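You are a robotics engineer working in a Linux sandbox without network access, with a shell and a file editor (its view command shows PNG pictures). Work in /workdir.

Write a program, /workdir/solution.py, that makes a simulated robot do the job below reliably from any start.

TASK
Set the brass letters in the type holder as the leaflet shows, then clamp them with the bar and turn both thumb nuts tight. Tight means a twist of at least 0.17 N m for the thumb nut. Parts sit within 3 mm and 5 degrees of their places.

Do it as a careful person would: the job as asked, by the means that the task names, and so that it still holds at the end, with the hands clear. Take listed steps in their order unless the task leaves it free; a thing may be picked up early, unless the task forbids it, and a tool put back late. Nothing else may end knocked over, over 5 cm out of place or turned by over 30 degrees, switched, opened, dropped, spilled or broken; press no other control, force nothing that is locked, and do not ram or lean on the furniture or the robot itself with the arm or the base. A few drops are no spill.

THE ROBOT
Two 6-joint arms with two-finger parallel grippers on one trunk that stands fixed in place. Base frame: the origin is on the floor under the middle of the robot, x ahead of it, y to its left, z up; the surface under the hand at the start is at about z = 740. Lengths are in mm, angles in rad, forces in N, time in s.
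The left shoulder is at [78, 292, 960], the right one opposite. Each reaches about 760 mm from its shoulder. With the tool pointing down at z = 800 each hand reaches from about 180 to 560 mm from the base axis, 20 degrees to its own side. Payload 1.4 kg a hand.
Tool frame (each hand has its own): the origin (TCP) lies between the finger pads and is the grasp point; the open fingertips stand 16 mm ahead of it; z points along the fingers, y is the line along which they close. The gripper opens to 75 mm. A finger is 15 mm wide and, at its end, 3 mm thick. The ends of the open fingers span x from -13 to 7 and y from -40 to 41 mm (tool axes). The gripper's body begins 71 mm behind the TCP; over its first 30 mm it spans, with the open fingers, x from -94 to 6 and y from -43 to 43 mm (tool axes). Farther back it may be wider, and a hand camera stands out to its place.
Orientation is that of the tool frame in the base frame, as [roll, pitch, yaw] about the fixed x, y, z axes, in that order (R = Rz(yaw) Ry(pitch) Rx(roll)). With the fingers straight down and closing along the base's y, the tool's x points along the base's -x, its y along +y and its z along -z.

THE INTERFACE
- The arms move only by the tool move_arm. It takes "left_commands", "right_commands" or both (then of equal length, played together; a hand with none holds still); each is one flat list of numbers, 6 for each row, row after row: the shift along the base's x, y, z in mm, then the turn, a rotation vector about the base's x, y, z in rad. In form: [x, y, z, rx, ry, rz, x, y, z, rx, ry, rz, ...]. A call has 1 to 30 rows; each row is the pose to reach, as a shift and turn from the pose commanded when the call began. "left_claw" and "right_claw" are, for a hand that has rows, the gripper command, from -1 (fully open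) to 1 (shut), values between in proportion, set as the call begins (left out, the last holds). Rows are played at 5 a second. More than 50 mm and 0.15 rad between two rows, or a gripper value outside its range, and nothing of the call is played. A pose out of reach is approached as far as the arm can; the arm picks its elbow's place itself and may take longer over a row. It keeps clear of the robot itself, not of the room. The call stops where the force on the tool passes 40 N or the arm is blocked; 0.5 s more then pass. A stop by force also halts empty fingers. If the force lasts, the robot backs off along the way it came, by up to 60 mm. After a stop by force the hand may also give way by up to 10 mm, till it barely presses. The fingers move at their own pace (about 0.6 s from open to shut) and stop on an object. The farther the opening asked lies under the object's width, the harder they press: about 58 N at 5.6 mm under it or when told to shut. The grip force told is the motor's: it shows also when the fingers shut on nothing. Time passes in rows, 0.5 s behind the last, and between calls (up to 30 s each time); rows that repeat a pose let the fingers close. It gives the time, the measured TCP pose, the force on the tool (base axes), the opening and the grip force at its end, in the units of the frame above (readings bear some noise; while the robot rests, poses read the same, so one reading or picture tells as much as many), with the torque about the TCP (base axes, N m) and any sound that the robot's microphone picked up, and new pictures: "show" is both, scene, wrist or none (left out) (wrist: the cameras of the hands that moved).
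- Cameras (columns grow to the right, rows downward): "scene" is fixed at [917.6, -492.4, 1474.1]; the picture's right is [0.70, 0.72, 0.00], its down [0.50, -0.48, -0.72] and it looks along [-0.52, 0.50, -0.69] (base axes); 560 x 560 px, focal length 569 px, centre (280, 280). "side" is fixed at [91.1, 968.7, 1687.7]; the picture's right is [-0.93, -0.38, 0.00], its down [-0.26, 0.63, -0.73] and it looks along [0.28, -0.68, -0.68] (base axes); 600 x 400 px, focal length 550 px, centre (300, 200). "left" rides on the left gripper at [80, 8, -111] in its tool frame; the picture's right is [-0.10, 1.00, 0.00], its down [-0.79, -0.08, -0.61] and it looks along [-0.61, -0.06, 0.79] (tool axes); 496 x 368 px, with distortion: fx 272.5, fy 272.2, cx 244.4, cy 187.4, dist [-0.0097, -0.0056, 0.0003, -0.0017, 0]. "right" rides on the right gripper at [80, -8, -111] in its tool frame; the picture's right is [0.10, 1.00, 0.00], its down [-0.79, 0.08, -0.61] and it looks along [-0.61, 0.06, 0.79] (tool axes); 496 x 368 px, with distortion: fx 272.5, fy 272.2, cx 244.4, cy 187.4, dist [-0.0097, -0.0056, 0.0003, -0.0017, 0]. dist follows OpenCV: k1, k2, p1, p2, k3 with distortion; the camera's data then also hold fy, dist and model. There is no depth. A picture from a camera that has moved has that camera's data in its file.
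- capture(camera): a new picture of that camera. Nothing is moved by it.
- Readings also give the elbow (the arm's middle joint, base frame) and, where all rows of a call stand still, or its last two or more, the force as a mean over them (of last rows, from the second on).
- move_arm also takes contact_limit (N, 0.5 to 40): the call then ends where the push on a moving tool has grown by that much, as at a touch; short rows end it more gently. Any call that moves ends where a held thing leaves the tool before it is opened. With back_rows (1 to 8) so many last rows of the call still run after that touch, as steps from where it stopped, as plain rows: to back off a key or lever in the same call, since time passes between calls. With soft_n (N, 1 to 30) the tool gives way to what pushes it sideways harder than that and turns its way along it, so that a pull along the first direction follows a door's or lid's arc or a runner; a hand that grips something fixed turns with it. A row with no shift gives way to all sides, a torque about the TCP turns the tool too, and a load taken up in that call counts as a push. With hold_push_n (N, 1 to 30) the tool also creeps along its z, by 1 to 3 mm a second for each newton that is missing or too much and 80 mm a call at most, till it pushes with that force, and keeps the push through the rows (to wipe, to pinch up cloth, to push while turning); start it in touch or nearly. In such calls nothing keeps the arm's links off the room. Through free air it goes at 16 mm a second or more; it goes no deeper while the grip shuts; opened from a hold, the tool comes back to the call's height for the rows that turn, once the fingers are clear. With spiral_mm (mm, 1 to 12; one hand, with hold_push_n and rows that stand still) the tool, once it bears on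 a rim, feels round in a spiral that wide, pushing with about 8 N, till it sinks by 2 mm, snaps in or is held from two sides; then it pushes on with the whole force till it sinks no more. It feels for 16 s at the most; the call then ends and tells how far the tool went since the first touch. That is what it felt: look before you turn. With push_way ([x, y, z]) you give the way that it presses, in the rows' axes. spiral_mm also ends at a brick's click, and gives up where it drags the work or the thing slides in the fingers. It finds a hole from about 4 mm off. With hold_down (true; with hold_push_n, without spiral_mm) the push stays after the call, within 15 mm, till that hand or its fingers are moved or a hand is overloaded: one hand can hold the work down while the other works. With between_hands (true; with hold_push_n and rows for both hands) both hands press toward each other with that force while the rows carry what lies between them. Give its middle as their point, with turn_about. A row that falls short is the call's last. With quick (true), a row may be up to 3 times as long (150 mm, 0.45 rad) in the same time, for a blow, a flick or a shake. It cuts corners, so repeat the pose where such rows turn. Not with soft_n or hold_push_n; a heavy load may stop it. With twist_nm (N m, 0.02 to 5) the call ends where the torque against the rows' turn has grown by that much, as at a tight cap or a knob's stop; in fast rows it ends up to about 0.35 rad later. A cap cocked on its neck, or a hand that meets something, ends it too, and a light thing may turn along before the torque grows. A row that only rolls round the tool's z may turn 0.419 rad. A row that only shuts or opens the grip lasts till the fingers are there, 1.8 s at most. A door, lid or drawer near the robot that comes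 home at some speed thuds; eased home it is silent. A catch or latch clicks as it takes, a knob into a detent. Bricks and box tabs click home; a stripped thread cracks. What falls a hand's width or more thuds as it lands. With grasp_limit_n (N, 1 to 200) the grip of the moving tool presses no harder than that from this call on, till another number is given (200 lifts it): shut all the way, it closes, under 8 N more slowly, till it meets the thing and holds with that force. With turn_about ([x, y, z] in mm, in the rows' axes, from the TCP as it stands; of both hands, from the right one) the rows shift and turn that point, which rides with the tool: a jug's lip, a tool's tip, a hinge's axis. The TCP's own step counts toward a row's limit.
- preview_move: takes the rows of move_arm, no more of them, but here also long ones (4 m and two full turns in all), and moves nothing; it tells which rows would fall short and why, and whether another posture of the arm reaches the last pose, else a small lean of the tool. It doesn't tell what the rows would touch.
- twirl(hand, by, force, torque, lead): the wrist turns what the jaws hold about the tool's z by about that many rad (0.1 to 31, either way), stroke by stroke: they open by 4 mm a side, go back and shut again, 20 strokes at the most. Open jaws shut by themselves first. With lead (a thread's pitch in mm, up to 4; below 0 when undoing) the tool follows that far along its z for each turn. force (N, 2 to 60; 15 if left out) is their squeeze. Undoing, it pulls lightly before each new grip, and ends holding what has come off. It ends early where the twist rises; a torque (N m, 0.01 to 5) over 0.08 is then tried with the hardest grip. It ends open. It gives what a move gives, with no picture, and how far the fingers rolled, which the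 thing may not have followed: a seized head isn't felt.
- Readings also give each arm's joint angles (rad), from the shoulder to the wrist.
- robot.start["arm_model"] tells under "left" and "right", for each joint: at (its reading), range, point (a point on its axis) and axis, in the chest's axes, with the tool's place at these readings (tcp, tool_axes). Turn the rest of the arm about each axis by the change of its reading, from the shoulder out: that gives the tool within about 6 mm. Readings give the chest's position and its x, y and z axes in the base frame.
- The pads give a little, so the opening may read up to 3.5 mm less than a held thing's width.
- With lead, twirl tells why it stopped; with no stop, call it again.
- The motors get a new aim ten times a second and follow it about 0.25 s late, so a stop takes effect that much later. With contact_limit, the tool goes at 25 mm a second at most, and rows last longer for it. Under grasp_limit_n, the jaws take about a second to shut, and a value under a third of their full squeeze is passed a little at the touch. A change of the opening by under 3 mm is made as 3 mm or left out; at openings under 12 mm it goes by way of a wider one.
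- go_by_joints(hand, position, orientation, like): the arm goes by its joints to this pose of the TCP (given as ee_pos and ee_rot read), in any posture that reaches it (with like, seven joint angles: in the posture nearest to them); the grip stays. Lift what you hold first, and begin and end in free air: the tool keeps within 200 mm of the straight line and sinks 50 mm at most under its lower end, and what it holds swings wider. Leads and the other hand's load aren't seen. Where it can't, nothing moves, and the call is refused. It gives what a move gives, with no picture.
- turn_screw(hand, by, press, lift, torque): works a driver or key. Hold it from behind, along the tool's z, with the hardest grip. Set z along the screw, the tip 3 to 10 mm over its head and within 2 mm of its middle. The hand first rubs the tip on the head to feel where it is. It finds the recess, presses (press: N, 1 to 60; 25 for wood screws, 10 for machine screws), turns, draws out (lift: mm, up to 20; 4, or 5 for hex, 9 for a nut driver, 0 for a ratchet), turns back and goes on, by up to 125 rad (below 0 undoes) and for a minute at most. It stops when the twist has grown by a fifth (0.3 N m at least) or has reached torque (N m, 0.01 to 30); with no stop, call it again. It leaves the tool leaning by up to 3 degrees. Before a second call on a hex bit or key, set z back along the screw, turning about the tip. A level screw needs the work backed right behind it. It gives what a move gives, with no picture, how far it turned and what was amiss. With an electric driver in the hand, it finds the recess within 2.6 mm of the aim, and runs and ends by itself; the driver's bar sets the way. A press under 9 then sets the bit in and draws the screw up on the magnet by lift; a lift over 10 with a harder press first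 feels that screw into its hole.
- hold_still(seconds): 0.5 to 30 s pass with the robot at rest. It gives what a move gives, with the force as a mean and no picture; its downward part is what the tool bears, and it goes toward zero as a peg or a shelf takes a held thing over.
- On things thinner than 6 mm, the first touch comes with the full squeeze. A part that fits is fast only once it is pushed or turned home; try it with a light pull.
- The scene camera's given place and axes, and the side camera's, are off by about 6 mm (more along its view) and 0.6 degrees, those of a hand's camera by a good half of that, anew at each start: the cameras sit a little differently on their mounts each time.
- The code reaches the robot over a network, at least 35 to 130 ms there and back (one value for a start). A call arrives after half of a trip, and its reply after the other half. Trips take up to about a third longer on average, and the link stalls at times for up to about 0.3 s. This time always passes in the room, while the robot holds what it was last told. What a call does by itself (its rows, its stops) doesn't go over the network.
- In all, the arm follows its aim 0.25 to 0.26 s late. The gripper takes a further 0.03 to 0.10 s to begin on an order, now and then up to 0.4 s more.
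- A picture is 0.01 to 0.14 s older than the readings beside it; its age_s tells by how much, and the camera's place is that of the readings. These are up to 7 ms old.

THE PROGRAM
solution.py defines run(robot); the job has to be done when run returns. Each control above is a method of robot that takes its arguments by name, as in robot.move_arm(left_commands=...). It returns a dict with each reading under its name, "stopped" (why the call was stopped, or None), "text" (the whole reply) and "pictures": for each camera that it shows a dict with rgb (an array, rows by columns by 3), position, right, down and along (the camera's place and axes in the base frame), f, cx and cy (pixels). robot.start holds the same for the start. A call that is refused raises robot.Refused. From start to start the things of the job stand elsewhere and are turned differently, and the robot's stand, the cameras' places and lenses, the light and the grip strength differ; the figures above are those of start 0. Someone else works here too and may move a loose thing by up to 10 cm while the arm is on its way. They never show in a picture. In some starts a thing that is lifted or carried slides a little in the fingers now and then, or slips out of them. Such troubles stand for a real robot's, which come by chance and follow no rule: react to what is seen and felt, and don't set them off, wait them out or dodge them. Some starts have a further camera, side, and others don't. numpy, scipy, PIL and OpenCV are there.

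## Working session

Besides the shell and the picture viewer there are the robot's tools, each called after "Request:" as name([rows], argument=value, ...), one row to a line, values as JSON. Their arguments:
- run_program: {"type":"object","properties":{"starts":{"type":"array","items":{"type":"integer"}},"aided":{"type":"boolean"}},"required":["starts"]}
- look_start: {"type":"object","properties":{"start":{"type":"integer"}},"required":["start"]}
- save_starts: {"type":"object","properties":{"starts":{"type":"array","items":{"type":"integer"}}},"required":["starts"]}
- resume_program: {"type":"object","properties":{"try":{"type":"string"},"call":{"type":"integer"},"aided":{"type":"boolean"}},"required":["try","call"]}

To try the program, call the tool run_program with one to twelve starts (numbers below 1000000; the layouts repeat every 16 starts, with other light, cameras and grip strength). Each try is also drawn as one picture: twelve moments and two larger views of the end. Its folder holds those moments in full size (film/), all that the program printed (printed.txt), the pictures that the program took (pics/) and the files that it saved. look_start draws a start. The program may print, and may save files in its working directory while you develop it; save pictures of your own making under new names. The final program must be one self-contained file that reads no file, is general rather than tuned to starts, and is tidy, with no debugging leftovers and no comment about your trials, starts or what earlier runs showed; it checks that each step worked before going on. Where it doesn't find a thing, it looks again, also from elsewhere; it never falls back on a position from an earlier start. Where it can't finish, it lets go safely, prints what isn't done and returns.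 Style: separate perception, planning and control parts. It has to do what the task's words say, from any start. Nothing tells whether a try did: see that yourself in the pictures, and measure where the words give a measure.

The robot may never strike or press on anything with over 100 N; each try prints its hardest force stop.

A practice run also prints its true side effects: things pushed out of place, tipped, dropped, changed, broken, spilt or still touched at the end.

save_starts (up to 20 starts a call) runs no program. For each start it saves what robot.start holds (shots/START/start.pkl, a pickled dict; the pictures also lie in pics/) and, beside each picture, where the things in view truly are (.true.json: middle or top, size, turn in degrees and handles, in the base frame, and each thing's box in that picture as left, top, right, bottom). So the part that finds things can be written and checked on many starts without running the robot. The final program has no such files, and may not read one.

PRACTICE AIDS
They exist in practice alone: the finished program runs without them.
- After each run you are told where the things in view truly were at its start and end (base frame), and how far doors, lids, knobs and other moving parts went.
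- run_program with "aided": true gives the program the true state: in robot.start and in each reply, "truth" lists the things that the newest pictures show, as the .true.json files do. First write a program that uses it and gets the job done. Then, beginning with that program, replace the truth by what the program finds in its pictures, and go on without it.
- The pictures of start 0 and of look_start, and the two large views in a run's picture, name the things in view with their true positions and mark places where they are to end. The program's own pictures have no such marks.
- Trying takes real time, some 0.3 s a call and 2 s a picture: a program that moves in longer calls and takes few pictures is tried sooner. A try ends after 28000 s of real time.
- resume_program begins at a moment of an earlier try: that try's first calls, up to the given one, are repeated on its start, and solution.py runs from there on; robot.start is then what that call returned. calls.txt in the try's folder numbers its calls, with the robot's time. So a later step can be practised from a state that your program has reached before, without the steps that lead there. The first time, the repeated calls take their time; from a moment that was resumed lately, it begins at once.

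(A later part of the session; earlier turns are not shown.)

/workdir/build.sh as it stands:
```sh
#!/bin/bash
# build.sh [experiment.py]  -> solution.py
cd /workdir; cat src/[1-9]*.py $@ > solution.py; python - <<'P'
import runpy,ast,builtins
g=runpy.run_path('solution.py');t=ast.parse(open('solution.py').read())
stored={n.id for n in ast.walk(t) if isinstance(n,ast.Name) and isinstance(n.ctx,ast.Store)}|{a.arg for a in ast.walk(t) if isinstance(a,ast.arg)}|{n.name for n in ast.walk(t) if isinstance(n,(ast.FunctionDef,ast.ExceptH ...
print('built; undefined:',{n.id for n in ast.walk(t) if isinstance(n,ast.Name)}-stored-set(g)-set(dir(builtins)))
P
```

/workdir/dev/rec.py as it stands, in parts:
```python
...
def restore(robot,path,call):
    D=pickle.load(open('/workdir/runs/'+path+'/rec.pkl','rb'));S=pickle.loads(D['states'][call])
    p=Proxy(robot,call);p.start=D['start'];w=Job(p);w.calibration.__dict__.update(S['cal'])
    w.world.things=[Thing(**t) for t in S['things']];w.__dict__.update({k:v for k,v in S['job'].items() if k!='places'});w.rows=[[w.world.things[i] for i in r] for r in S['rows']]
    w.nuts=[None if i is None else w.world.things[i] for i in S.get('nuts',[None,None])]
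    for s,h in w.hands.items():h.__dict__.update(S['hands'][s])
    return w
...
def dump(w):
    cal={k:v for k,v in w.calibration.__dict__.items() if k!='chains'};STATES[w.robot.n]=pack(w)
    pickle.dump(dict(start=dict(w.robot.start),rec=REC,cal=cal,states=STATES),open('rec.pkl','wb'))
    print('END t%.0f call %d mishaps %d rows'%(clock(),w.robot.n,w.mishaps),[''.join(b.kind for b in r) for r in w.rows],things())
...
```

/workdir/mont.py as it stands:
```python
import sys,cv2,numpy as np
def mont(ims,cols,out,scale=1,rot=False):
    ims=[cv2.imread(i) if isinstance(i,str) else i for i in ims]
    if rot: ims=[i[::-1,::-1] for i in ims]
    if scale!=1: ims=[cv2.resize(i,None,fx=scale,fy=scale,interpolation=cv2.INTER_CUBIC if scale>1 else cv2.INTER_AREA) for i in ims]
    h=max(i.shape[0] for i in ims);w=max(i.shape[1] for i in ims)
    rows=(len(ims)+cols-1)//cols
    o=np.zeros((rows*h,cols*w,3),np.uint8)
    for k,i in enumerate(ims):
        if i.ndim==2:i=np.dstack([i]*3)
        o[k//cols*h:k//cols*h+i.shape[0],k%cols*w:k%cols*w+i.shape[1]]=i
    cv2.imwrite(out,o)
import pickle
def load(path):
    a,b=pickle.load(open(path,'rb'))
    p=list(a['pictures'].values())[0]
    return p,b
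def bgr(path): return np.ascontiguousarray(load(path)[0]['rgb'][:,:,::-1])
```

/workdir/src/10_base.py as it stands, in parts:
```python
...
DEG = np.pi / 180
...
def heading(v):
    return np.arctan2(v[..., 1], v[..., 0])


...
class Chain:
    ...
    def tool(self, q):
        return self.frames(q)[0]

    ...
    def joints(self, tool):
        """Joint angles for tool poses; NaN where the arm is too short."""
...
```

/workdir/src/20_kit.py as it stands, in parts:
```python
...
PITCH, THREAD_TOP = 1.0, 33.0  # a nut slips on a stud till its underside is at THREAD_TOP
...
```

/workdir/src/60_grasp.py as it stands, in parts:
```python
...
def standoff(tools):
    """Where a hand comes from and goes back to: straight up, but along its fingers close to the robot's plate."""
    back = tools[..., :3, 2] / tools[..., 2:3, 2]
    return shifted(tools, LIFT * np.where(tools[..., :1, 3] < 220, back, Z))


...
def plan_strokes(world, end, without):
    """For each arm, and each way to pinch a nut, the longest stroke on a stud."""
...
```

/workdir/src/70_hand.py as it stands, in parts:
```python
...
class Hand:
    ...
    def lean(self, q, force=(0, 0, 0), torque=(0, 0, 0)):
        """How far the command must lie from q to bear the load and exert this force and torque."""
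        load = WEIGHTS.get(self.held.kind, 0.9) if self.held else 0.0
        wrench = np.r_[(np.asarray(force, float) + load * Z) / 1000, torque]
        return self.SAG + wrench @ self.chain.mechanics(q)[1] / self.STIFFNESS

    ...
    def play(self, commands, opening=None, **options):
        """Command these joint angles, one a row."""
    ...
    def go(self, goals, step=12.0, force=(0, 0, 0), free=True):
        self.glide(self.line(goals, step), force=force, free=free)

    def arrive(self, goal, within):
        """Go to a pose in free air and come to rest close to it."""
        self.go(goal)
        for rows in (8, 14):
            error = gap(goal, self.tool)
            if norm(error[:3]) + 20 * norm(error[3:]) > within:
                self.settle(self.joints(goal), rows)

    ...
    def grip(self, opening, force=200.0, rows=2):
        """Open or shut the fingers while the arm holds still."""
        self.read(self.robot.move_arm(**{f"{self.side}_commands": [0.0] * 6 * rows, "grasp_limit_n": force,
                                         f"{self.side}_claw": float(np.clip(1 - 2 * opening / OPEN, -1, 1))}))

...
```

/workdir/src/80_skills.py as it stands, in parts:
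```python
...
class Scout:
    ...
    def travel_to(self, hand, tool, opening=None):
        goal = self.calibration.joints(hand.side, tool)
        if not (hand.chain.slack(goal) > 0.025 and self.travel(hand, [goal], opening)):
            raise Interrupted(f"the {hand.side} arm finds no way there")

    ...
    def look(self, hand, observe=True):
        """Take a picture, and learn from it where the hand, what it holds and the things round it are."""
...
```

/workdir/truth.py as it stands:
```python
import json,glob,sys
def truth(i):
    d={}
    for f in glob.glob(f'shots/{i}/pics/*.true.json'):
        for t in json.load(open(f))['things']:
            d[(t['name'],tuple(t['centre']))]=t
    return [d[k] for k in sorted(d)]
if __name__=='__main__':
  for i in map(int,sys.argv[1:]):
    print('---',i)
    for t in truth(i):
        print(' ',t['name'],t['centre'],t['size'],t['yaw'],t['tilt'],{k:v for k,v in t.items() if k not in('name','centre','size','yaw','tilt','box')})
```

View /tmp/a.png

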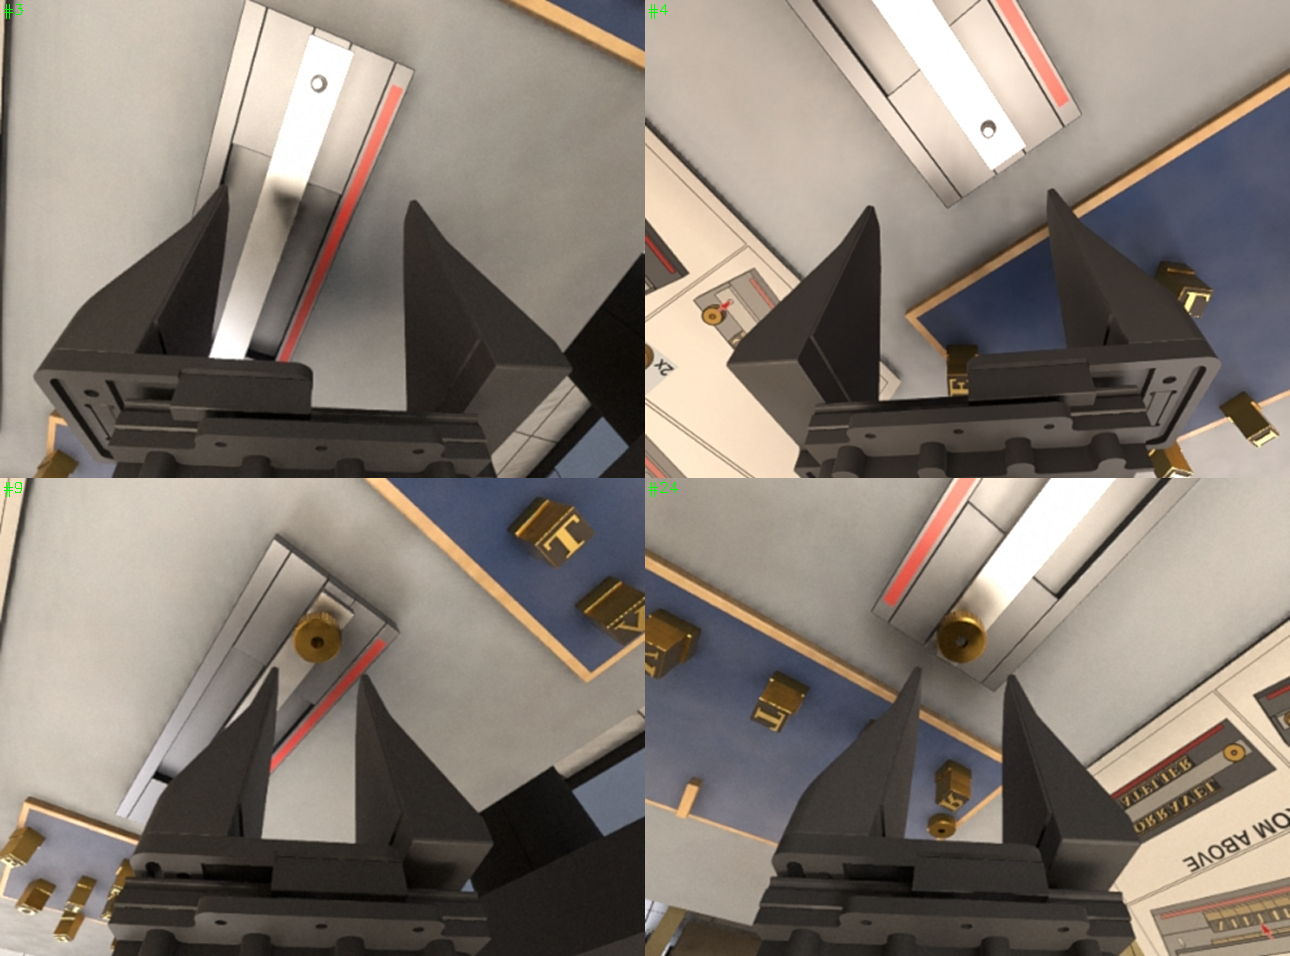

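```bash
cd /workdir && python - <<'P'
import pickle
D=pickle.load(open('runs/022_start7/rec.pkl','rb'));print(list(D['states']))
P
cat src/60_grasp.py
```

```text
[147, 177, 185, 219, 257, 294, 332, 370, 409, 447, 486, 523]
# ======================================================================================
# Planning: grasps, and putting a part down on the way to take it anew
# ======================================================================================

LIFT = 46.0  # parts are approached and left straight upward, by this much
TIPPED = 15 * DEG  # a block let go at this tilt falls flat
SLOT_TILT = 10  # degrees: a block enters its slot with one edge of its foot first
MARGINS = ((2.5, 12.0), (0.0, 8.0))  # clearance, and opening beyond the part's width: as a rule, and at a pinch


def pad_points(step, low):
    """Points on the inner face of a finger."""
    points = grid(np.arange(6, -25, -step), [0], np.arange(15, low, -step))
    return points[points[:, 0] > np.interp(points[:, 2], *FLARE)]


def pinches(height, rise, pitches):
    """Tool poses that take a flat thing at the origin from above, the fingers ending at a rise; and their costs."""
    tools = pointing_down(0 * Z, 0.0, np.multiply(pitches, DEG))
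    pad = carry(tools, pad_points(1.0, 0))
    lowest = pad[..., 2].min(1) - 1
    bearing = pad[..., 2] - lowest[:, None] < height - rise
    middle = (pad[..., 0] * bearing).sum(1) / bearing.sum(1)
    return shifted(tools, np.c_[-middle, 0 * middle, rise - lowest]), (35 / bearing.sum(1)) ** 2


NUT_PINCHES = pinches(NUT_HEIGHT, 2.7, range(-90, 91, 10))
BAR_PINCHES = pinches(BAR_HEIGHT, 1.2, range(-55, 56, 5))


@lru_cache(maxsize=None)
def grasps_of(kind):
    """Ways to hold a part: tool poses in its frame, the widths between the pads, and their costs."""
    if kind not in WIDTHS:
        (ways, effort), yaws = (BAR_PINCHES, (-90, 90)) if kind == "bar" else (NUT_PINCHES, range(0, 360, 15))
        tools = (spin(Z, np.multiply(yaws, DEG))[:, None] @ ways).reshape(-1, 4, 4)
        return tools, np.full(len(tools), 2 * SHAPES[kind].corners[:, 0].max()), np.tile(effort, len(yaws))
    frames = [(pose(19 * Z, np.pi / 2 * Z), BODY_DEPTH), (pose(18 * Z), WIDTHS[kind]),
              (pose(TYPE_HEIGHT / 2 * Z, np.pi / 2 * X), TYPE_HEIGHT)]
    flip, pitch, aside, deeper = grid((0, np.pi), range(-180, 180, 10), (-5, 0, 5), (-4, 0)).T
    ways = pointing_down(0 * Z, flip, pitch * DEG) @ pose(np.c_[aside, 0 * aside, deeper - TIP])
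    tools = np.concatenate([frame @ ways for frame, _ in frames])
    widths = np.repeat([width for _, width in frames], len(ways))
    pad = carry(tools, pad_points(2.0, -12))
    area = 4 * np.any([((pad > low) & (pad < high)).all(-1) for low, high in SHAPES[kind].boxes], 0).sum(1)
    on_foot = ((pad[..., 2] < FOOT_HEIGHT + 3) & (abs(pad[..., 1]) < WIDTHS[kind] / 2 + 3)).any(1)
    keep = (area > 60) & ~(on_foot & (abs(tools[:, 0, 1]) > 0.5))
    return tools[keep], widths[keep], (45 / area[keep]) ** 2 + 0.15 * abs(tools[keep, 2, 1])


def strain(calibration, side, tools):
    """How awkward tool poses are for an arm; infinite where it cannot take them."""
    q = calibration.joints(side, tools)
    slack = calibration.chains[side].slack(q)
    stretch = np.nan_to_num(q[..., 2]) - 0.24
    cost = 0.4 * np.exp(-np.maximum(slack, 0) / 0.12) + 0.6 * np.exp(-np.maximum(stretch - 0.2, 0) / 0.2)
    return np.where((slack > 0.07) & (stretch > 0.24), cost, np.inf)


def standoff(tools):
    """Where a hand comes from and goes back to: straight up, but along its fingers close to the robot's plate."""
    back = tools[..., :3, 2] / tools[..., 2:3, 2]
    return shifted(tools, LIFT * np.where(tools[..., :1, 3] < 220, back, Z))


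def grasp_costs(world, thing, places, least, play, ways=None):
    """The cost of each grasp with each arm, for a part at each of these poses."""
    grasps, widths = (ways or grasps_of(thing.kind))[:2]
    space, walls = world.space([thing]), Space(robot_solids(world.chains))
    tools = np.asarray(places)[:, None] @ grasps
    costs = np.full((len(tools), len(SIDES), len(grasps)), np.inf)
    at, which = np.nonzero(tools[..., 2, 2] < -np.cos(57 * DEG))
    tools = np.array([tools[at, which], standoff(tools[at, which])])
    strains = np.array([strain(world.calibration, side, tools).max(0) for side in SIDES]).T
    for width in set(widths):
        some = (widths[which] == width) & np.isfinite(strains).any(1)
        if some.any():
            low, high = tools[:, some]
            room = np.minimum(space.room(low, width + play), walls.room(high, width + play))
            cost = 0.5 * np.exp(-np.maximum(room, 0) / 3) + 0.25 * np.arccos(np.minimum(-low[:, 2, 2], 1)) ** 2
            costs[at[some], :, which[some]] = strains[some] + np.where(room > least, cost, np.inf)[:, None]
    return costs


def free_spots(world, thing):
    """Points on the table or a tray with room round them, near each arm and between both."""
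    spots = grid(np.arange(255, 480, 20), np.arange(-420, 421, 20), [TABLE])
    spots = spots[carry(inv(world.holder), spots)[:, 0] > -195]
    room = np.full(len(spots), 90.0)
    for index, half in enumerate((HOLDER_HALF, TRAY_HALF, TRAY_HALF)):
        depth = depth_in(spots, box(world.calibration.fixture(index), (*np.negative(half), -200), (*half, 200)))
        room = np.minimum(room, abs(depth) + 20 if index else depth)
        spots[depth < 0, 2] = FELT
    for solid in world.space([thing]).solids:
        if TABLE + 12 < corners(solid)[:, 2].max() < CRUISE:
            room = np.minimum(room, depth_in(spots + 8 * Z, solid))
    chosen = []
    for anchor in ((300, 0), (340, 0), (350, 200), (350, -200)):
        apart = np.min([norm(spots - spot) for spot in chosen + [0 * Z]], 0)
        merit = np.where((room > 45) & (apart > 50), room - 0.3 * norm(spots[:, :2] - anchor), -np.inf)
        if np.isfinite(merit.max()):
            chosen.append(spots[np.argmax(merit)])
    return chosen


def releases(thing):
    """The tilts at which a part can be let go on its way; one that is turned over may fall the last bit."""
    rest = int(np.argmax(RESTS[:, 2, :3] @ thing.pose[2, :3]))
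    if thing.kind == "nut" and not thing.upright:
        return pose(turn=[0 * X, 2 * TIPPED * X, np.pi * X])
    if rest == 0:
        return RESTS[:1]
    if rest == 5:
        return pose(turn=[(np.pi / 2 + TIPPED) * X, (LEAN + TIPPED) * Y, np.pi * X])
    return np.array([RESTS[rest], spin(unit(gap(RESTS[rest], RESTS[0])[3:]), TIPPED), RESTS[0]])


def stopovers(world, thing, rests):
    """Poses of a part with these tilts on the free spots."""
    turns = (spin(Z, np.arange(0, 360, 20 if thing.kind in WIDTHS else 30) * DEG)[:, None] @ rests).reshape(-1, 4, 4)
    return np.reshape([resting(thing.kind, turns, spot, spot[2]) for spot in free_spots(world, thing)], (-1, 4, 4))


@dataclass
class Move:
    """One pick and place, and the cost of the whole way of which it is the first step."""

    thing: Thing
    side: str
    grasp: np.ndarray
    width: float
    play: float
    target: np.ndarray
    last: bool
    cost: float


def plan_move(world, thing, goals, goal_costs):
    """The first move of the cheapest way to bring a part to one of its goal poses; None if there is none."""
    grasps, widths, effort = grasps_of(thing.kind)
    for penalty, (least, play) in enumerate(MARGINS):
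        taking = grasp_costs(world, thing, [thing.pose], least, play)[0] + 1 + effort + penalty
        for side, grasp in thing.barred:
            taking[SIDES.index(side), norm(gap(grasps, grasp)[:, 3:]) < 5 * DEG] = np.inf
        places, ending = goals, goal_costs
        if np.isfinite(taking.min()) and (taking + ending).min() > 2.6 + penalty and thing.kind != "bar":
            stops = stopovers(world, thing, releases(thing))
            costs = grasp_costs(world, thing, stops, least + 1, play)
            places = np.concatenate([goals, stops])
            for _ in range(3):
                onward = (costs + 1 + effort + ending.min(0)).min((1, 2))
                ending = np.concatenate([goal_costs, costs + onward[:, None, None]])
        total = taking + ending
        place, arm, k = np.unravel_index(np.argmin(total), total.shape)
        if np.isfinite(total.min()):
            return Move(thing, SIDES[arm], grasps[k], widths[k], play, places[place], place < len(goals), total.min())
    return None


def plan_aside(world, side, thing, hold, width):
    """For each free spot a pose in which a held part can be put down there, the best first."""
    stops = stopovers(world, thing, releases(thing))
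    costs = grasp_costs(world, thing, stops, 0.5, 8.0, (inv(hold)[None], np.array([width])))[:, SIDES.index(side), 0]
    costs = costs + 1 - stops[:, 2, 2] + norm(stops[:, :3, 3] - thing.middle) / 1000
    chosen = []
    for k in np.argsort(costs):
        if np.isfinite(costs[k]) and all(norm((stops[k] - other)[:2, 3]) > 35 for other in chosen):
            chosen.append(stops[k])
    return chosen


def plan_away(world, thing):
    """The next move toward standing a part upright on a free spot, where it is easy to see and to take."""
    goals = stopovers(world, thing, RESTS[:1] if thing.kind in WIDTHS else releases(thing))
    return plan_move(world, thing, goals, grasp_costs(world, thing, goals, 2.0, 9.0))


def plan_search(world, centre):
    """Points from above which the whole table is seen, the nearest to a centre first."""
    spots = carry(world.holder, grid(np.arange(-170, 200, 120), np.arange(-480, 481, 160), [20]))
    spots = spots[world.on_table(spots) & (spots[:, 0] > 200)]
    return [centre * (1, 1, 0) + (TABLE + 20) * Z, *spots[np.argsort(norm(spots - centre))]]


def slot_places(word, side, half):
    """The letters of a word, each with its pose in the holder when its row is closed up."""
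    ends = np.cumsum([WIDTHS[letter] for letter in word]) - half
    x = side * (SLOT_INNER + SLOT_OUTER) / 2
    return [(letter, pose((x, end - WIDTHS[letter] / 2, FLOOR))) for letter, end in zip(word, ends)]


def in_slot(world, goal, x, y, z, tilt=0.0, away=0.0):
    """A block's pose near its goal: shifted, its top leaning toward the robot and away from its neighbour."""
    axes = world.holder[:3, :3]
    return nudge(goal, np.r_[axes @ (x, y, z), axes @ (-away * DEG, -tilt * DEG, 0)])


def plan_letter(world, thing, place):
    """The next move toward setting a block in its slot, held so that the fingers stay off its neighbours."""
    goals = world.holder @ place @ spin(Z, np.array([0, np.pi][:1 + (thing.kind in "OI")]))
    costs = np.maximum(grasp_costs(world, thing, goals, 1.2, 0.0),
                       grasp_costs(world, thing, in_slot(world, goals, 0, 3, RAIL - FLOOR, SLOT_TILT), 0.5, 0.0))
    costs[..., abs(grasps_of(thing.kind)[0][:, 0, 1]) < 0.5] = np.inf
    return plan_move(world, thing, goals, costs)



# ======================================================================================
# Planning: the bar and the nuts
# ======================================================================================

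BAR_DROP = 2.5  # the fingers do not fit between the rows, so the bar is let go this far over the studs


def plan_bar(world, bar):
    """The move that brings the bar, held at its middle, over the studs."""
    goals = world.holder @ pose((STUD_TOP + BAR_DROP) * Z) @ spin(Z, np.array([0, np.pi]))
    return plan_move(world, bar, goals, grasp_costs(world, bar, goals, 0.5, 8.0))


def plan_bar_end(world, bar, end):
    """A move that takes the bar beyond the rows, by the hole over one stud, and brings it down."""
    ways, widths, effort = grasps_of("bar")
    hole, goal = STUDS[end], world.holder @ pose(SPINE * Z)
    spots = np.outer([0.86, 0.9, 0.95, 1.0], hole) + 0.8 * Z
    grasps = (pose(spots)[:, None] @ ways).reshape(-1, 4, 4)
    effort = (effort + norm(spots - hole)[:, None] / 200).ravel()
    costs = grasp_costs(world, bar, [bar.pose, goal], 0.3, 8.0, (grasps, np.resize(widths, len(grasps)))).max(0) + effort
    for side, grasp in bar.barred:
        costs[SIDES.index(side), norm(gap(grasps, grasp)[:, 3:]) < 3 * DEG] += 1
    arm, k = np.unravel_index(np.argmin(costs), costs.shape)
    return Move(bar, SIDES[arm], grasps[k], widths[0], 8.0, goal, True, costs[arm, k]) if np.isfinite(costs.min()) else None


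@dataclass
class Stroke:
    """A clockwise turn of a nut on its stud: the hold, the yaw at which it begins, and its angle."""

    side: str
    stud: np.ndarray
    pinch: np.ndarray
    yaw: float
    angle: float
    cost: float

    def tool(self, height, turned=0.0):
        """The tool's pose with the nut's underside at this height over the holder's base."""
        return shifted(self.stud, np.multiply.outer(height, Z)) @ spin(Z, self.yaw - np.asarray(turned)) @ self.pinch


def plan_strokes(world, end, without):
    """For each arm, and each way to pinch a nut, the longest stroke on a stud."""
    stud, step = world.holder @ pose(STUDS[end]), 10 * DEG
    ways, effort = NUT_PINCHES
    heights = pose(np.outer([CLAMPED + 1, STUD_TOP], Z))
    tools = stud @ heights[:, None, None] @ spin(Z, -step * np.arange(36)) @ ways[:, None]
    upright = ways[:, 2, 2] < -np.cos(45 * DEG)
    free = np.zeros(tools.shape[1:3], bool)
    free[upright] = world.space(without).room(tools[:, upright], 2 * NUT_RADIUS + 10).min(0) > 1.5
    strokes = []
    for side in SIDES:
        costs = np.where(free, strain(world.calibration, side, tools).max(0), np.inf)
        starts = strain(world.calibration, side, standoff(tools[1]))
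        worst = np.maximum.accumulate([np.roll(costs, -k, 1) for k in range(19)])[3:]
        worst = np.maximum(worst, starts) + 9 / np.arange(3, 19)[:, None, None]
        best = [np.unravel_index(np.argmin(worst[:, way]), worst[:, way].shape) for way in range(len(ways))]
        strokes.append([Stroke(side, stud, ways[way], -step * first, step * (steps + 3),
                               worst[steps, way, first] + effort[way] + 1 + ways[way, 2, 2])
                        for way, (steps, first) in enumerate(best)])
    return strokes


def plan_nut(world, nut, end):
    """The next move toward having a nut in the fingers at the start of a stroke, and that stroke."""
    strokes, grasps = plan_strokes(world, end, [nut]), grasps_of("nut")[0]
    costs = np.array([np.resize([stroke.cost for stroke in row], len(grasps)) for row in strokes])
    move = plan_move(world, nut, strokes[0][0].stud[None], (costs - min(costs.min(), 9))[None])
    if not move:
        return None, None
    row = strokes[SIDES.index(move.side)]
    return move, row[np.argmin(norm(gap(grasps, move.grasp))) % len(row)]
```

```bash
cd /workdir && cat src/45_world.py; cat dev/lib.py
```

```text
# ======================================================================================
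# Perception: keeping track of the parts
# ======================================================================================


@dataclass(eq=False)
class Thing:
    """A loose part. While its face has not been read, its kind is a guess from its outline."""

    kind: str
    pose: np.ndarray
    read: bool = False
    sure: bool = False  # its face was read in a close and clear view
    grain: float = 9.0  # mm a pixel in the view that gave its pose
    seen: int = 0  # the number of the view that last showed it
    looks: int = 0
    done: bool = False
    views: list = field(default_factory=list)
    barred: list = field(default_factory=list)  # hands and grasps that failed on it where it is

    @property
    def middle(self):
        return carry(self.pose, SHAPES[self.kind].middle)

    @property
    def upright(self):
        return self.pose[2, 2] > 0.99

    def solids(self):
        return [box(self.pose, low, high) for low, high in SHAPES[self.kind].boxes]


class World:
    """What the program believes about the table."""

    def __init__(self, start):
        self.chains = {side: Chain(start, side) for side in SIDES}
        mounts = {}
        for side in SIDES:
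            turn = Rotation.from_euler("xyz", start[f"{side}_ee_rot"]).as_rotvec()
            mounts[side] = inv(pose(start[f"{side}_ee_pos"], turn)) @ camera_pose(start["pictures"][side])
        self.calibration = Calibration(self.chains, mounts)
        self.things = []
        self.views = 0
        self.lost = None  # where a part last went missing
        self.doubt = False  # a part that was set may have been upset since

    @property
    def holder(self):
        return self.calibration.fixture(0)

    def pieces(self):
        return [piece for thing in self.things for piece in pieces_of(thing.kind, thing.pose)]

    def walls(self):
        """The tall things that stand still."""
        return robot_solids(self.chains) + (leaflet_solids(self.holder) if self.calibration.known[0] else [])

    def space(self, without=(), holder=True):
        solids = self.walls()
        if self.calibration.known[0] and holder:
            solids.append(box(self.holder, (-HOLDER_HALF[0], -HOLDER_HALF[1], 0), (*HOLDER_HALF, SPINE)))
            solids += [box(self.holder, (-3, y - 3, 0), (3, y + 3, STUD_TOP)) for y in (-STUD_Y, STUD_Y)]
        for index in (1, 2):
            if self.calibration.known[index]:
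                solids.append(box(self.calibration.fixture(index), (*np.negative(TRAY_HALF), 0), (*TRAY_HALF, FELT - TABLE)))
        if self.calibration.known[2]:
            solids += [box(self.calibration.fixture(2), (x - 6, -100, 0), (x + 6, -50, 16)) for x in (-60, 60)]
        return Space(solids + [solid for thing in self.things if thing not in without for solid in thing.solids()])

    def grounds(self, point):
        """The heights of the level tops that a part with its middle over this point may rest on."""
        local = abs(carry(inv(self.holder), point))[:2]
        if (local < HOLDER_HALF).all():
            return [TABLE + FLOOR, TABLE + RAIL] if local[1] < ROWS[0][2] else [TABLE + RAIL]
        for index in (1, 2):
            local = abs(carry(inv(self.calibration.fixture(index)), point))[:2]
            if self.calibration.known[index] and (local < TRAY_HALF).all():
                return [FELT]
        return [TABLE]

    def on_table(self, points):
        local = (points - self.holder[:3, 3]) @ self.holder[:3, :3]
        behind = (local[..., 0] > 146) & (abs(local[..., 1] + 38) < 215)
        return (local[..., 0] > -235) & (local[..., 0] < 260) & (abs(local[..., 1]) < 560) & ~behind

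    def in_sight(self, view, point):
        """Whether a point lies over the table, with no wall between it and the camera."""
        for place, half in self.walls():
            eye, end = carry(inv(place), np.array([view.eye, point]))
            enter, leave = passage(eye[None], end - eye, -half, half)
            if max(enter[0], 0) < min(leave[0], 1):
                return False
        return bool(self.on_table(point))

    def masks(self, view, point, thing=None):
        """The pixels that other things hide in front of a point, and those that they take up at all."""
        others = [other for other in self.things if other is not thing and other.kind != "lump"
                  and (other.kind == "bar" or unit(other.middle - view.eye) @ unit(point - view.eye) > 0.9)]
        nearer = [other for other in others if other.kind != "bar"
                  and norm((other.middle - view.eye)[:2]) < norm((point - view.eye)[:2])]
        paint = lambda things, grow: view.paint([p for t in things for p in pieces_of(t.kind, t.pose)], grow)
        return view.hidden | paint(nearer, 0), view.hidden | paint(others, 2)

    def lower(self, view, kind, place, height):
        """Move a part along the line of sight till its lowest corner is at this height."""
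        ray = carry(place, SHAPES[kind].middle * (1, 1, 1.6)) - view.eye
        return shifted(place, ray * (height - carry(place, SHAPES[kind].corners)[:, 2].min()) / min(ray[2], -1.0))

    def refine(self, view, kind, place, masks, face=True):
        """Fit a part freely; if it then nearly rests on a level top, make it rest there."""
        fit = fit_part(view, kind, place, FREE, masks, face=face)
        ups = RESTS[:, 2, :3] @ fit.pose[:3, :3].T
        up = ups[np.argmax(ups[:, 2])]
        low = carry(fit.pose, SHAPES[kind].corners)[:, 2].min()
        vague = 1 + 2 * (kind == "nut")  # a disc tells little of its distance and its tilt
        if up[2] < np.cos((7 + 3 * vague) * DEG):
            for height in (TABLE, FELT):  # it leans on something, with its lowest corner on the ground
                laid = self.lower(view, kind, fit.pose, height)
                foot = min(carry(laid, SHAPES[kind].corners), key=lambda corner: corner[2])
                if abs(height - low) < 6 * vague ** 1.4 and height in self.grounds(foot):
                    fit.pose = laid
                    break
            return fit
        centre = pose(SHAPES[kind].middle * (1, 1, 1.6))
        place = nudge(fit.pose @ centre, np.r_[0, 0, 0, np.cross(up, Z)]) @ inv(centre)
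        for height in sorted((TABLE, TABLE + FLOOR, FELT, TABLE + RAIL), key=lambda height: abs(height - low)):
            laid = self.lower(view, kind, place, height)
            close = abs(height - low) < 0.03 * vague * norm(laid[:3, 3] - view.eye) + 2
            if close and height in self.grounds(carry(laid, SHAPES[kind].middle)):
                return fit_part(view, kind, laid, LEVEL, masks, (2, 2, 2), face)
        return fit

    def read(self, view, faces, reach, turns, masks, kinds=tuple(WIDTHS), least=0.935):
        """The best fit of a glyph or a nut near any of these poses of a face; None if nothing fits."""
        guesses = [guess for place in faces if face_sight(view, place)[0] > 0.35
                   for guess in read_face(view, place, reach, kinds, turns, masks[0])[:4] if guess[1] > 0.55]
        fits = [self.refine(view, kind, place, masks) for kind, _, place in guesses]
        backed = lambda fit: fit.outline > 0.7 and fit.kind != "nut" and self.grain(view, fit.pose) < 1.25
        fits = [fit for fit in fits if fit.face > least - 0.04 * backed(fit)
                and not fit.outline < 0.15 + 0.3 * (fit.kind == "nut") and cover(view, fit.kind, fit.pose, masks)[0] > 0.15]
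        return max(fits, key=lambda fit: evidence(fit.kind, fit.face), default=None)

    def guess(self, view, thing, masks):
        """The lying block or tilted nut whose outline agrees best with all close views of a thing."""
        ground = self.grounds(thing.middle)[-1]
        laid = lambda kind, rest, yaws, z=ground: [
            (kind, place) for place in resting(kind, spin(Z, np.multiply(yaws, DEG)) @ rest, thing.middle, z)]
        lying = [guess for kind in "ILTV" for rest in RESTS[[1, 3]] for guess in laid(kind, rest, range(0, 360, 15))]
        on_face = [guess for kind in "ILTV" for guess in laid(kind, RESTS[5], range(0, 180, 20))]
        nuts = laid("nut", RESTS[0], [0]) + laid("nut", RESTS[1], range(0, 180, 20))
        nuts += [guess for tilt in (22, 38) for guess in laid("nut", spin(X, tilt * DEG), range(0, 360, 30), TABLE)]
        guesses = [(thing.kind, thing.pose)] * (thing.kind != "lump") + match_outlines(view, lying, 14, masks[1])[:7]
        flip = lambda kind, place: nudge(place @ pose(SHAPES[kind].middle), np.pi * np.eye(6)[5]) @ pose(-SHAPES[kind].middle)
        guesses += [(kind, flip(kind, place)) for kind, place in guesses[:4]]
        guesses += match_outlines(view, on_face, 14, masks[1])[:2] + match_outlines(view, nuts, 14, masks[1])[:5]
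        thing.views = thing.views[-3:] + [view]
        all_masks, scored = [self.masks(seen, thing.middle, thing) for seen in thing.views], []
        for kind, place in guesses:
            scores = []
            for seen, seen_masks in zip(thing.views, all_masks):
                fit = fit_part(seen, kind, place, LEVEL, seen_masks, (4, 2, 2), face=False)
                scores.append(agreement(seen, fit, seen_masks))
                place = fit.pose
            scored.append((np.mean(scores), kind, place))
        return sorted(scored, key=lambda entry: -entry[0])

    def identify(self, view, thing):
        """Try to tell what an unread thing is."""
        masks, ground = self.masks(view, thing.middle, thing), self.grounds(thing.middle)[-1]
        under = lambda height: pose(view.on_level(view.project(thing.middle), ground + 0.6 * height) * (1, 1, 0) + ground * Z)
        fit = self.read(view, [under(NUT_HEIGHT)], 14, [0], masks, ("nut",))
        fit = fit or self.read(view, [under(TYPE_HEIGHT)], 18, np.arange(0, 360, 15) * DEG, masks)
        if not fit and norm(thing.middle - view.eye) < 240:
            guesses = self.guess(view, thing, masks)
            ends = [place @ end for _, kind, place in guesses[:4] if kind != "nut" and abs(place[2, 2]) < 0.5
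                    for end in (np.eye(4), pose(BODY_HEIGHT * Z, np.pi * X))]
            fit = self.read(view, ends, 8, np.arange(4) * np.pi / 2, masks)
            nuts = [place for _, kind, place in guesses[:3] if kind == "nut"]
            fit = fit or self.read(view, nuts, 6, [0], masks, ("nut",))
            score, thing.kind, thing.pose = guesses[0]
            if score < 0.5:
                thing.kind, thing.pose = "lump", resting("lump", RESTS[0], thing.middle, ground)
        if fit:
            self.take(thing, view, fit)

    def take(self, thing, view, fit):
        thing.kind, thing.pose, thing.read, thing.views = fit.kind, fit.pose, True, []
        thing.grain, thing.seen = self.grain(view, fit.pose), self.views
        thing.sure |= thing.grain < 1.1 and fit.face > 0.96

    @staticmethod
    def grain(view, place):
        return norm(place[:3, 3] - view.eye) / view.focal[0] / max(face_sight(view, place)[0], 0.3) ** 0.5

    def follow(self, view, thing):
        """Check a known thing against a view. Tells whether it is still there."""
        masks = self.masks(view, thing.middle, thing)
        inside, _, showing = cover(view, thing.kind, thing.pose, masks)
        if showing < 0.8:
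            return True
        if inside < 0.08:
            return False
        if thing.done:
            return True
        if not thing.read:
            self.identify(view, thing)
            thing.seen = self.views
            return True
        grain, cosine = self.grain(view, thing.pose), face_sight(view, thing.pose)[0]
        if cosine > 0.4 and grain < 1.3:
            kinds = (thing.kind,) if thing.sure or thing.kind == "nut" or grain > 1.1 * thing.grain else tuple(WIDTHS)
            fit = self.read(view, [thing.pose], 6, [0], masks, kinds, 0.68 if thing.sure else 0.935)  # shadows dull it
            better = grain < max(1.3 * thing.grain, 0.8)
            if fit and fit.face > 0.85 and (better or norm(fit.pose[:3, 3] - thing.pose[:3, 3]) > 5):
                self.take(thing, view, fit)
            return bool(fit) or showing < 0.97 or cosine < 0.6
        if not thing.upright and norm(thing.middle - view.eye) < 220:
            fit = self.refine(view, thing.kind, thing.pose, masks, face=False)
            if fit.outline > 0.55:
                thing.pose, thing.seen = fit.pose, self.views
            return not fit.outline < 0.25
        return True

    def discover(self, view):
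        """Add the brass in a view that no known thing explains."""
        tried = []
        for _ in range(20):
            known = view.paint(self.pieces() + tried, 4)
            loose = ((view.brass > 0.6) & ~view.glare & (known == 0) & (view.hidden == 0)).astype(np.uint8)
            loose = cv2.morphologyEx(cv2.morphologyEx(loose, cv2.MORPH_OPEN, np.ones((2, 2))), cv2.MORPH_CLOSE, np.ones((5, 5)))
            depth = cv2.distanceTransform(np.pad(loose, 1), cv2.DIST_L2, 3)[1:-1, 1:-1]
            count, labels, stats, centres = cv2.connectedComponentsWithStats(loose)
            blobs = []
            for label in range(1, count):
                own = depth * (labels == label)
                core = np.argwhere(own > 0.7 * own.max())[:, ::-1]
                pixel = core[np.argmin(norm(core - centres[label]))]
                point = view.on_level(pixel, TABLE + 18)
                scale = norm(point - view.eye) / view.focal[0]
                if (own.max() * scale > 4.5 and 130 < stats[label, 4] * scale ** 2 < 5000 and scale < 1.35
                        and unit(view.eye - point)[2] > 0.55 and self.in_sight(view, point)):
                    blobs.append((scale, point))
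            blobs = [blob for blob in blobs if all(norm((blob[1] - thing.middle)[:2]) > 14 for thing in self.things)]
            if not blobs:
                return
            point = min(blobs, key=lambda blob: blob[0])[1]
            thing = Thing("lump", resting("lump", RESTS[0], point, self.grounds(point)[-1]), seen=self.views)
            tried += pieces_of(thing.kind, thing.pose)
            self.things.append(thing)
            self.identify(view, thing)
            self.merge(thing)
            if thing in self.things:
                tried.pop()

    def find_bar(self, views):
        """Search views for a bright strip with the bar's outline."""
        steel = lambda rgb: np.minimum(rgb.min(-1), 170) / 170 * ~is_blue(rgb)
        on_tray = lambda points: (abs(carry(inv(self.calibration.fixture(2)), points)[..., :2]) < TRAY_HALF).all(-1)
        for near, height in ((on_tray, FELT + 8), (self.on_table, FELT), (self.on_table, TABLE + RAIL + 12)):
            tried = []
            for _ in range(3):
                fresh = lambda points: near(points) & np.all([depth_in(points, solid) > 0 for solid in tried], 0)
                found, _ = find_patch(views, steel, np.array(BAR_HALF), height + BAR_HEIGHT, 3.0, fresh, range(0, 180, 3))
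                place = pose((*found[:2], height), found[2] * Z)
                fit = fit_bar(views, place, self.bar_spread(place, 3.0), [view.hidden for view in views], (12, 8, 5, 3, 2))
                if fit.outline > 0.66:
                    self.things = [thing for thing in self.things if thing.kind != "bar"] + [Thing("bar", fit.pose, True)]
                    return self.things[-1]
                tried.append(box(place, (-25, -160, -50), (25, 160, 50)))
        return None

    @staticmethod
    def bar_spread(place, scale):
        return np.kron(np.eye(2), place[:3, :3]) * [3, 3, 2, 0.01, 0.001, 0.02] * scale

    def follow_bar(self, view, bar):
        """Check the bar against a view. Tells whether it is still there."""
        mask = view.hidden | view.paint([piece for thing in self.things if thing is not bar and thing.middle[2] > bar.middle[2]
                                         for piece in pieces_of(thing.kind, thing.pose)], 1)
        if view.shows(view.project(carry(bar.pose, BAR_OUTLINE.points)), mask).mean() < 0.35:
            return True
        fit = fit_bar([view], bar.pose, self.bar_spread(bar.pose, 1.0) * [1, 1, 0.5, 0.3, 1, 1], [mask])
        if fit.outline > 0.6:
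            bar.pose = fit.pose
        return not fit.outline < 0.4

    def holes(self, bar):
        """Where the bar's holes are in the holder, the right one first."""
        holes = carry(inv(self.holder) @ bar.pose, STUDS)
        return holes[np.argsort(holes[:, 1])]

    def fit_laid_bar(self, views, bar):
        """Fit the bar over the studs, each end on top of its stud or down it. Tells whether it is there."""
        fit_from = lambda holes, freedom: fit_bar(
            views, self.holder @ bar_between(*holes), self.bar_spread(self.holder, 1.0) * freedom,
            [view.hidden for view in views], edges=BAR_ENDS)
        fits = [fit_from(holes * (1, 1, 0) + np.outer(heights, Z), [1, 1, 1, 1, 0, 1])
                for heights in grid(*[(SPINE, STUD_TOP)] * 2) for holes in (STUDS, self.holes(bar))]
        best = max(fits, key=lambda fit: np.nan_to_num(fit.outline))
        if not best.outline > 0.6:
            return False
        holes = self.holes(best)
        for height in (SPINE, STUD_TOP):
            holes[abs(holes[:, 2] - height) < 3.5, 2] = height
        bar.pose = fit_from(holes, [1, 1, 0, 0, 0, 1]).pose
        return True

    def nut_height(self, view, end):
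        """The height of the underside of a nut on a stud; None if the view shows no nut there."""
        masks, spread = (view.hidden, view.hidden), np.diag([0.5, 0.5, 5, 0, 0, 0])
        fits = [fit_part(view, "nut", self.holder @ pose(STUDS[end] + height * Z), spread, masks, (5, 3, 2, 2), False)
                for height in np.arange(CLAMPED - 2, STUD_TOP + 2, 3)]
        fit = max(fits, key=lambda fit: agreement(view, fit, masks))
        return fit.pose[2, 3] - TABLE if agreement(view, fit, masks) > 0.5 else None

    def find_held(self, view, thing):
        """Where a held part sits between the fingers; None if it does not show.

        The picture tells little along the line of sight, so the grasp is trusted unless the part has clearly slid.
        """
        axes, masks = np.kron(np.eye(2), view.tool[:3, :3]), (view.hidden, view.hidden)
        snug = axes * [0.8, 0.3, 0.8, 0.006, 0.015, 0.006]
        slid = np.c_[axes * [1.5, 0.3, 1.5, 0.006, 0.08, 0.006], axes[:, [0, 2]] @ axes[2, [0, 2]] * 4]
        if thing.kind == "bar":
            fit = fit_bar([view], thing.pose, axes * [3, 0.3, 1, 0.006, 0.03, 0.006], [view.hidden])
            return fit if fit.outline > 0.5 else None
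        if not thing.read:
            return None
        shows = lambda fit: fit.face > 0.88 or (fit.outline > 0.4 and not fit.face < 0.7)
        fit = fit_part(view, thing.kind, thing.pose, snug, masks, (5, 3, 2, 2))
        if shows(fit) and norm(gap(fit.pose, thing.pose)[:3]) < 2.5:
            return fit
        starts = [thing.pose]
        if face_sight(view, thing.pose)[0] > 0.35:
            starts.append(read_face(view, thing.pose, 9, (thing.kind,), [0], view.hidden)[0][2])
        fits = [fit_part(view, thing.kind, start, slid, masks, (8, 5, 3, 2, 2)) for start in starts]
        fit = max(fits, key=lambda fit: np.nan_to_num(fit.face) + 0.1 * np.nan_to_num(fit.outline))
        return fit if shows(fit) else None

    def pinpoint(self, view, thing):
        """A thing's pose as it stands to the camera of this view, trusting the picture more than the heights."""
        if thing.kind == "bar":
            spread = self.bar_spread(thing.pose, 0.7) * [1, 1, 0, 0, 0, 0.5]
            fit = fit_bar([view], thing.pose, spread, [view.hidden], (5, 3, 2), BAR_ENDS)
            return fit.pose if fit.outline > 0.6 else thing.pose
        masks = self.masks(view, thing.middle, thing)
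        fit = fit_part(view, thing.kind, thing.pose, np.diag([4, 4, 1.5, 0.01, 0.01, 0.08]), masks, (3, 2, 2), thing.read)
        return fit.pose if fit.face > 0.8 or fit.outline > 0.5 else thing.pose

    def on_holder(self, thing):
        """Whether a part reaches over the holder, or stands hard by its slots."""
        points = abs(carry(inv(self.holder) @ thing.pose, SHAPES[thing.kind].points))
        return bool((points[:, :2] < np.add(HOLDER_HALF, (4, 0))).all(1).any())

    def stands(self, view, kind, place):
        """Whether a view shows this letter within the tolerance of this pose."""
        if face_sight(view, place)[0] < 0.35:
            return False
        _, likeness, found = read_face(view, place, 6, (kind,), [0], view.hidden)[0]
        fit = fit_part(view, kind, found, LEVEL, (view.hidden, 1 + view.hidden), (2, 2, 2))
        error = gap(fit.pose, place)
        return fit.face > 0.85 and norm(error[:3]) < 2.8 and norm(error[3:]) < 5 * DEG

    def crowded(self, place, kind):
        """Whether a part at this pose would meet another."""
        points = carry(place, SHAPES[kind].points)
        return any(depth_in(points, solid).min() < 4 for thing in self.things for solid in thing.solids())

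    def settled(self, thing):
        """The pose to which a part falls that was let go on an edge."""
        turn = shifted(thing.pose, -thing.pose[:3, 3])
        ups = RESTS[:, 2, :3] @ turn[:3, :3].T
        axis = np.cross(ups[np.argmax(ups[:, 2])], Z)
        fallen = thing.middle + 17 * np.cross(axis, Z)
        return resting(thing.kind, spin(unit(axis), np.arcsin(norm(axis))) @ turn, fallen, self.grounds(fallen)[0])

    def merge(self, thing):
        """Of things that take up the same place, keep one that is set, or else this one."""
        clashes = lambda a, b: b.kind != "bar" and norm(a.middle - b.middle) < (23 if "lump" in (a.kind, b.kind) else 13)
        if any(other.done and clashes(thing, other) for other in self.things):
            self.things.remove(thing)
        else:
            reach = lambda other: 22 if other.kind == "lump" and thing.read else 11
            self.things = [other for other in self.things if other is thing or other.done or other.kind == "bar"
                           or norm((other.middle - thing.middle)[:2]) > reach(other)]

    def observe(self, view):
        """Bring the things up to date with a view."""
        self.views += 1
        for thing in sorted(self.things, key=lambda thing: (not thing.read, norm(thing.middle - view.eye))):
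            near = norm(thing.middle - view.eye) < 370 and unit(view.eye - thing.middle)[2] > 0.35
            if thing not in self.things or not near or thing.kind == "bar" and (thing.done or self.on_holder(thing)):
                continue
            if view.shows(view.project(thing.middle)) and self.in_sight(view, thing.middle):
                there = self.follow_bar(view, thing) if thing.kind == "bar" else self.follow(view, thing)
                if thing.done:
                    self.doubt |= not there
                elif not there:
                    self.things.remove(thing)
                    self.lost = thing.middle if thing.read else self.lost
                elif thing.seen == self.views:
                    self.merge(thing)
        self.discover(view)


import glob,pickle,sys,time
import numpy as np
np.set_printoptions(precision=2,suppress=True,linewidth=190)
for f in sorted(glob.glob('/workdir/src/[1-8]*.py')): exec(compile(open(f).read(),f,'exec'))
sys.path.insert(0,'/workdir')
from mont import mont
def reading(r,side): return pose(r[side+'_ee_pos'],Rotation.from_euler('xyz',r[side+'_ee_rot']).as_rotvec())
def canvas(v,S=2): return cv2.resize(np.clip(v.rgb[:,:,::-1],0,255).astype(np.uint8),None,fx=S,fy=S,interpolation=cv2.INTER_CUBIC)
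def dots(im,px,S=2,col=(0,255,0)):
    for p in np.round((px+.5)*S-.5).astype(int):
        if 0<=p[0]<im.shape[1] and 0<=p[1]<im.shape[0]: im[p[1],p[0]]=col
    return im
def edgeof(im,mask,S=2,col=(255,0,255)):
    m=cv2.resize(mask.astype(np.uint8),None,fx=S,fy=S,interpolation=cv2.INTER_NEAREST);im[cv2.dilate(m,None)!=m]=col;return im
def loadrec(path):
    D=pickle.load(open(path+'/rec.pkl','rb'));return D
def mkview(r):
    return View(dict(r['pic'],rgb=cv2.imdecode(r['png'],1)),r['side'],r['opening'])
from truth import truth
GOOD=['runs/015_start0','runs/015_start15','runs/015_start5','runs/015_start2','runs/015_start11','runs/014_start13']
def dataset(path):
    """views with their located cameras, truth (my frame), world"""
    D=loadrec(path);w=World(D['start']);w.calibration.__dict__.update({k:v for k,v in D['cal'].items() if k!='chains'});cal=w.calibration
    V=[]
    # relocate with the final calibration
    saved=cal.records;x=cal.x.copy();cov=cal.cov.copy();cal.solve=lambda:None
    for r in D['rec']:
        cal.records={s:[0]*20 for s in SIDES}
        v=mkview(r);v.support=cal.locate(v,r['q'],r['lash']);v.tag=r['tag'];v.raw=cv2.imdecode(r['png'],1);V.append(v)
    T=truth(int(path.split('start')[1])%16);H=[t for t in T if 'holder' in t['name']][0]
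    M=w.holder@pose((-H['centre'][0],-H['centre'][1],-740));out=[]
    for t in T:
        if 'letter' in t['name']:
            out.append(dict(letter=t['name'].split()[1].upper(),centre=carry(M,t['centre']),tilt=t['tilt'],yaw=(t['yaw']+90)*DEG+heading(M[:3,0]),foot=t['foot_top_z'][0]))
    return w,V,out
def quickset(path):
    D=loadrec(path);S=pickle.load(open(path+'/ds.pkl','rb'));w=World(D['start']);w.calibration.__dict__.update({k:v for k,v in D['cal'].items() if k!='chains'});V=[]
    for r,(c,t,n,tag) in zip(D['rec'],S['views']):
        v=mkview(r);w.calibration.foresee(v,r['q'],r['lash']);v.camera,v.tool,v.support,v.tag=c,t,n,tag;V.append(v)
    return w,V,S['T']
def crop(v,p,draws=(),S=3,R=40):
    im=canvas(v,S)
    for px,col in draws:dots(im,px,S,col)
    c=(v.project(p)+.5)*S-.5
    return np.ascontiguousarray(cv2.getRectSubPix(im,(2*R*S,2*R*S),tuple(map(float,np.round(c)+.5)))[::-1,::-1])
def replay(run):
    D=loadrec(run);w=World(D['start']);w.calibration.__dict__.update({k:v for k,v in D['cal'].items() if k!='chains'});return D['rec'],w
def recview(w,r,things=True):
    v=mkview(r);w.calibration.foresee(v,r['q'],r['lash']);v.camera,v.tool,v.support=r['camera'],r['tool'],r['n']
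    if things:w.things=[Thing(k,p,rd,g,done=dn) for k,p,rd,dn,g in r['things']]
    if r['held']:v.hidden|=v.paint(pieces_of(r['held'][0],v.tool@r['held'][1]),6)
    return v
```

```bash
cd /workdir && cat > e7.py <<'E'
def run(robot):
    w=restore(robot,'022_start7',294);VERBOSE[0]=True;end=0;nut=w.nuts[0]
    stroke=min(sum(plan_strokes(w.world,end,[nut]),[]),key=lambda s:s.cost)
    hand,wide=w.hands[stroke.side],35;h=27
    print('pinch tilt',np.arccos(-stroke.pinch[2,2])/DEG,stroke.pinch[:3,3])
    try:
        w.travel_to(hand,standoff(stroke.tool(THREAD_TOP)),wide);w.look(hand,False)
        hand.arrive(stroke.tool(h+16),2.0);hand.go(stroke.tool(h),5.0);hand.grip(0,200)
        y0=heading(hand.tool[:3,1])
        def step(a):
            q=hand.joints(stroke.tool(h,a*DEG));hand.play([q+hand.lean(q)]*2)
            t=hand.reply['text'];print('a%.1f got %.1f M%s g%.0f op%.1f %s'%(a,((y0-heading(hand.tool[:3,1]))/DEG+180)%360-180,hand.reply[hand.side+'_ft_torque'],hand.reply[hand.side+'_grip_force'],hand.opening,t[t.find('ound')-30:][:100] if 'ound' in t or 'crack' in t else ''))
        for a in [*np.arange(1,10,1.5),*np.arange(12,70,4)]:step(a)
        for _ in range(3):step(68)
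        print(hand.reply['text'])
        for a in [*np.arange(67,55,-1.5),*np.arange(54,10,-4)]:step(a)
    except Exception:traceback.print_exc()
    finally:dump(w)
E
./build.sh dev/rec.py e7.py
```

```text
built; undefined: set()
```

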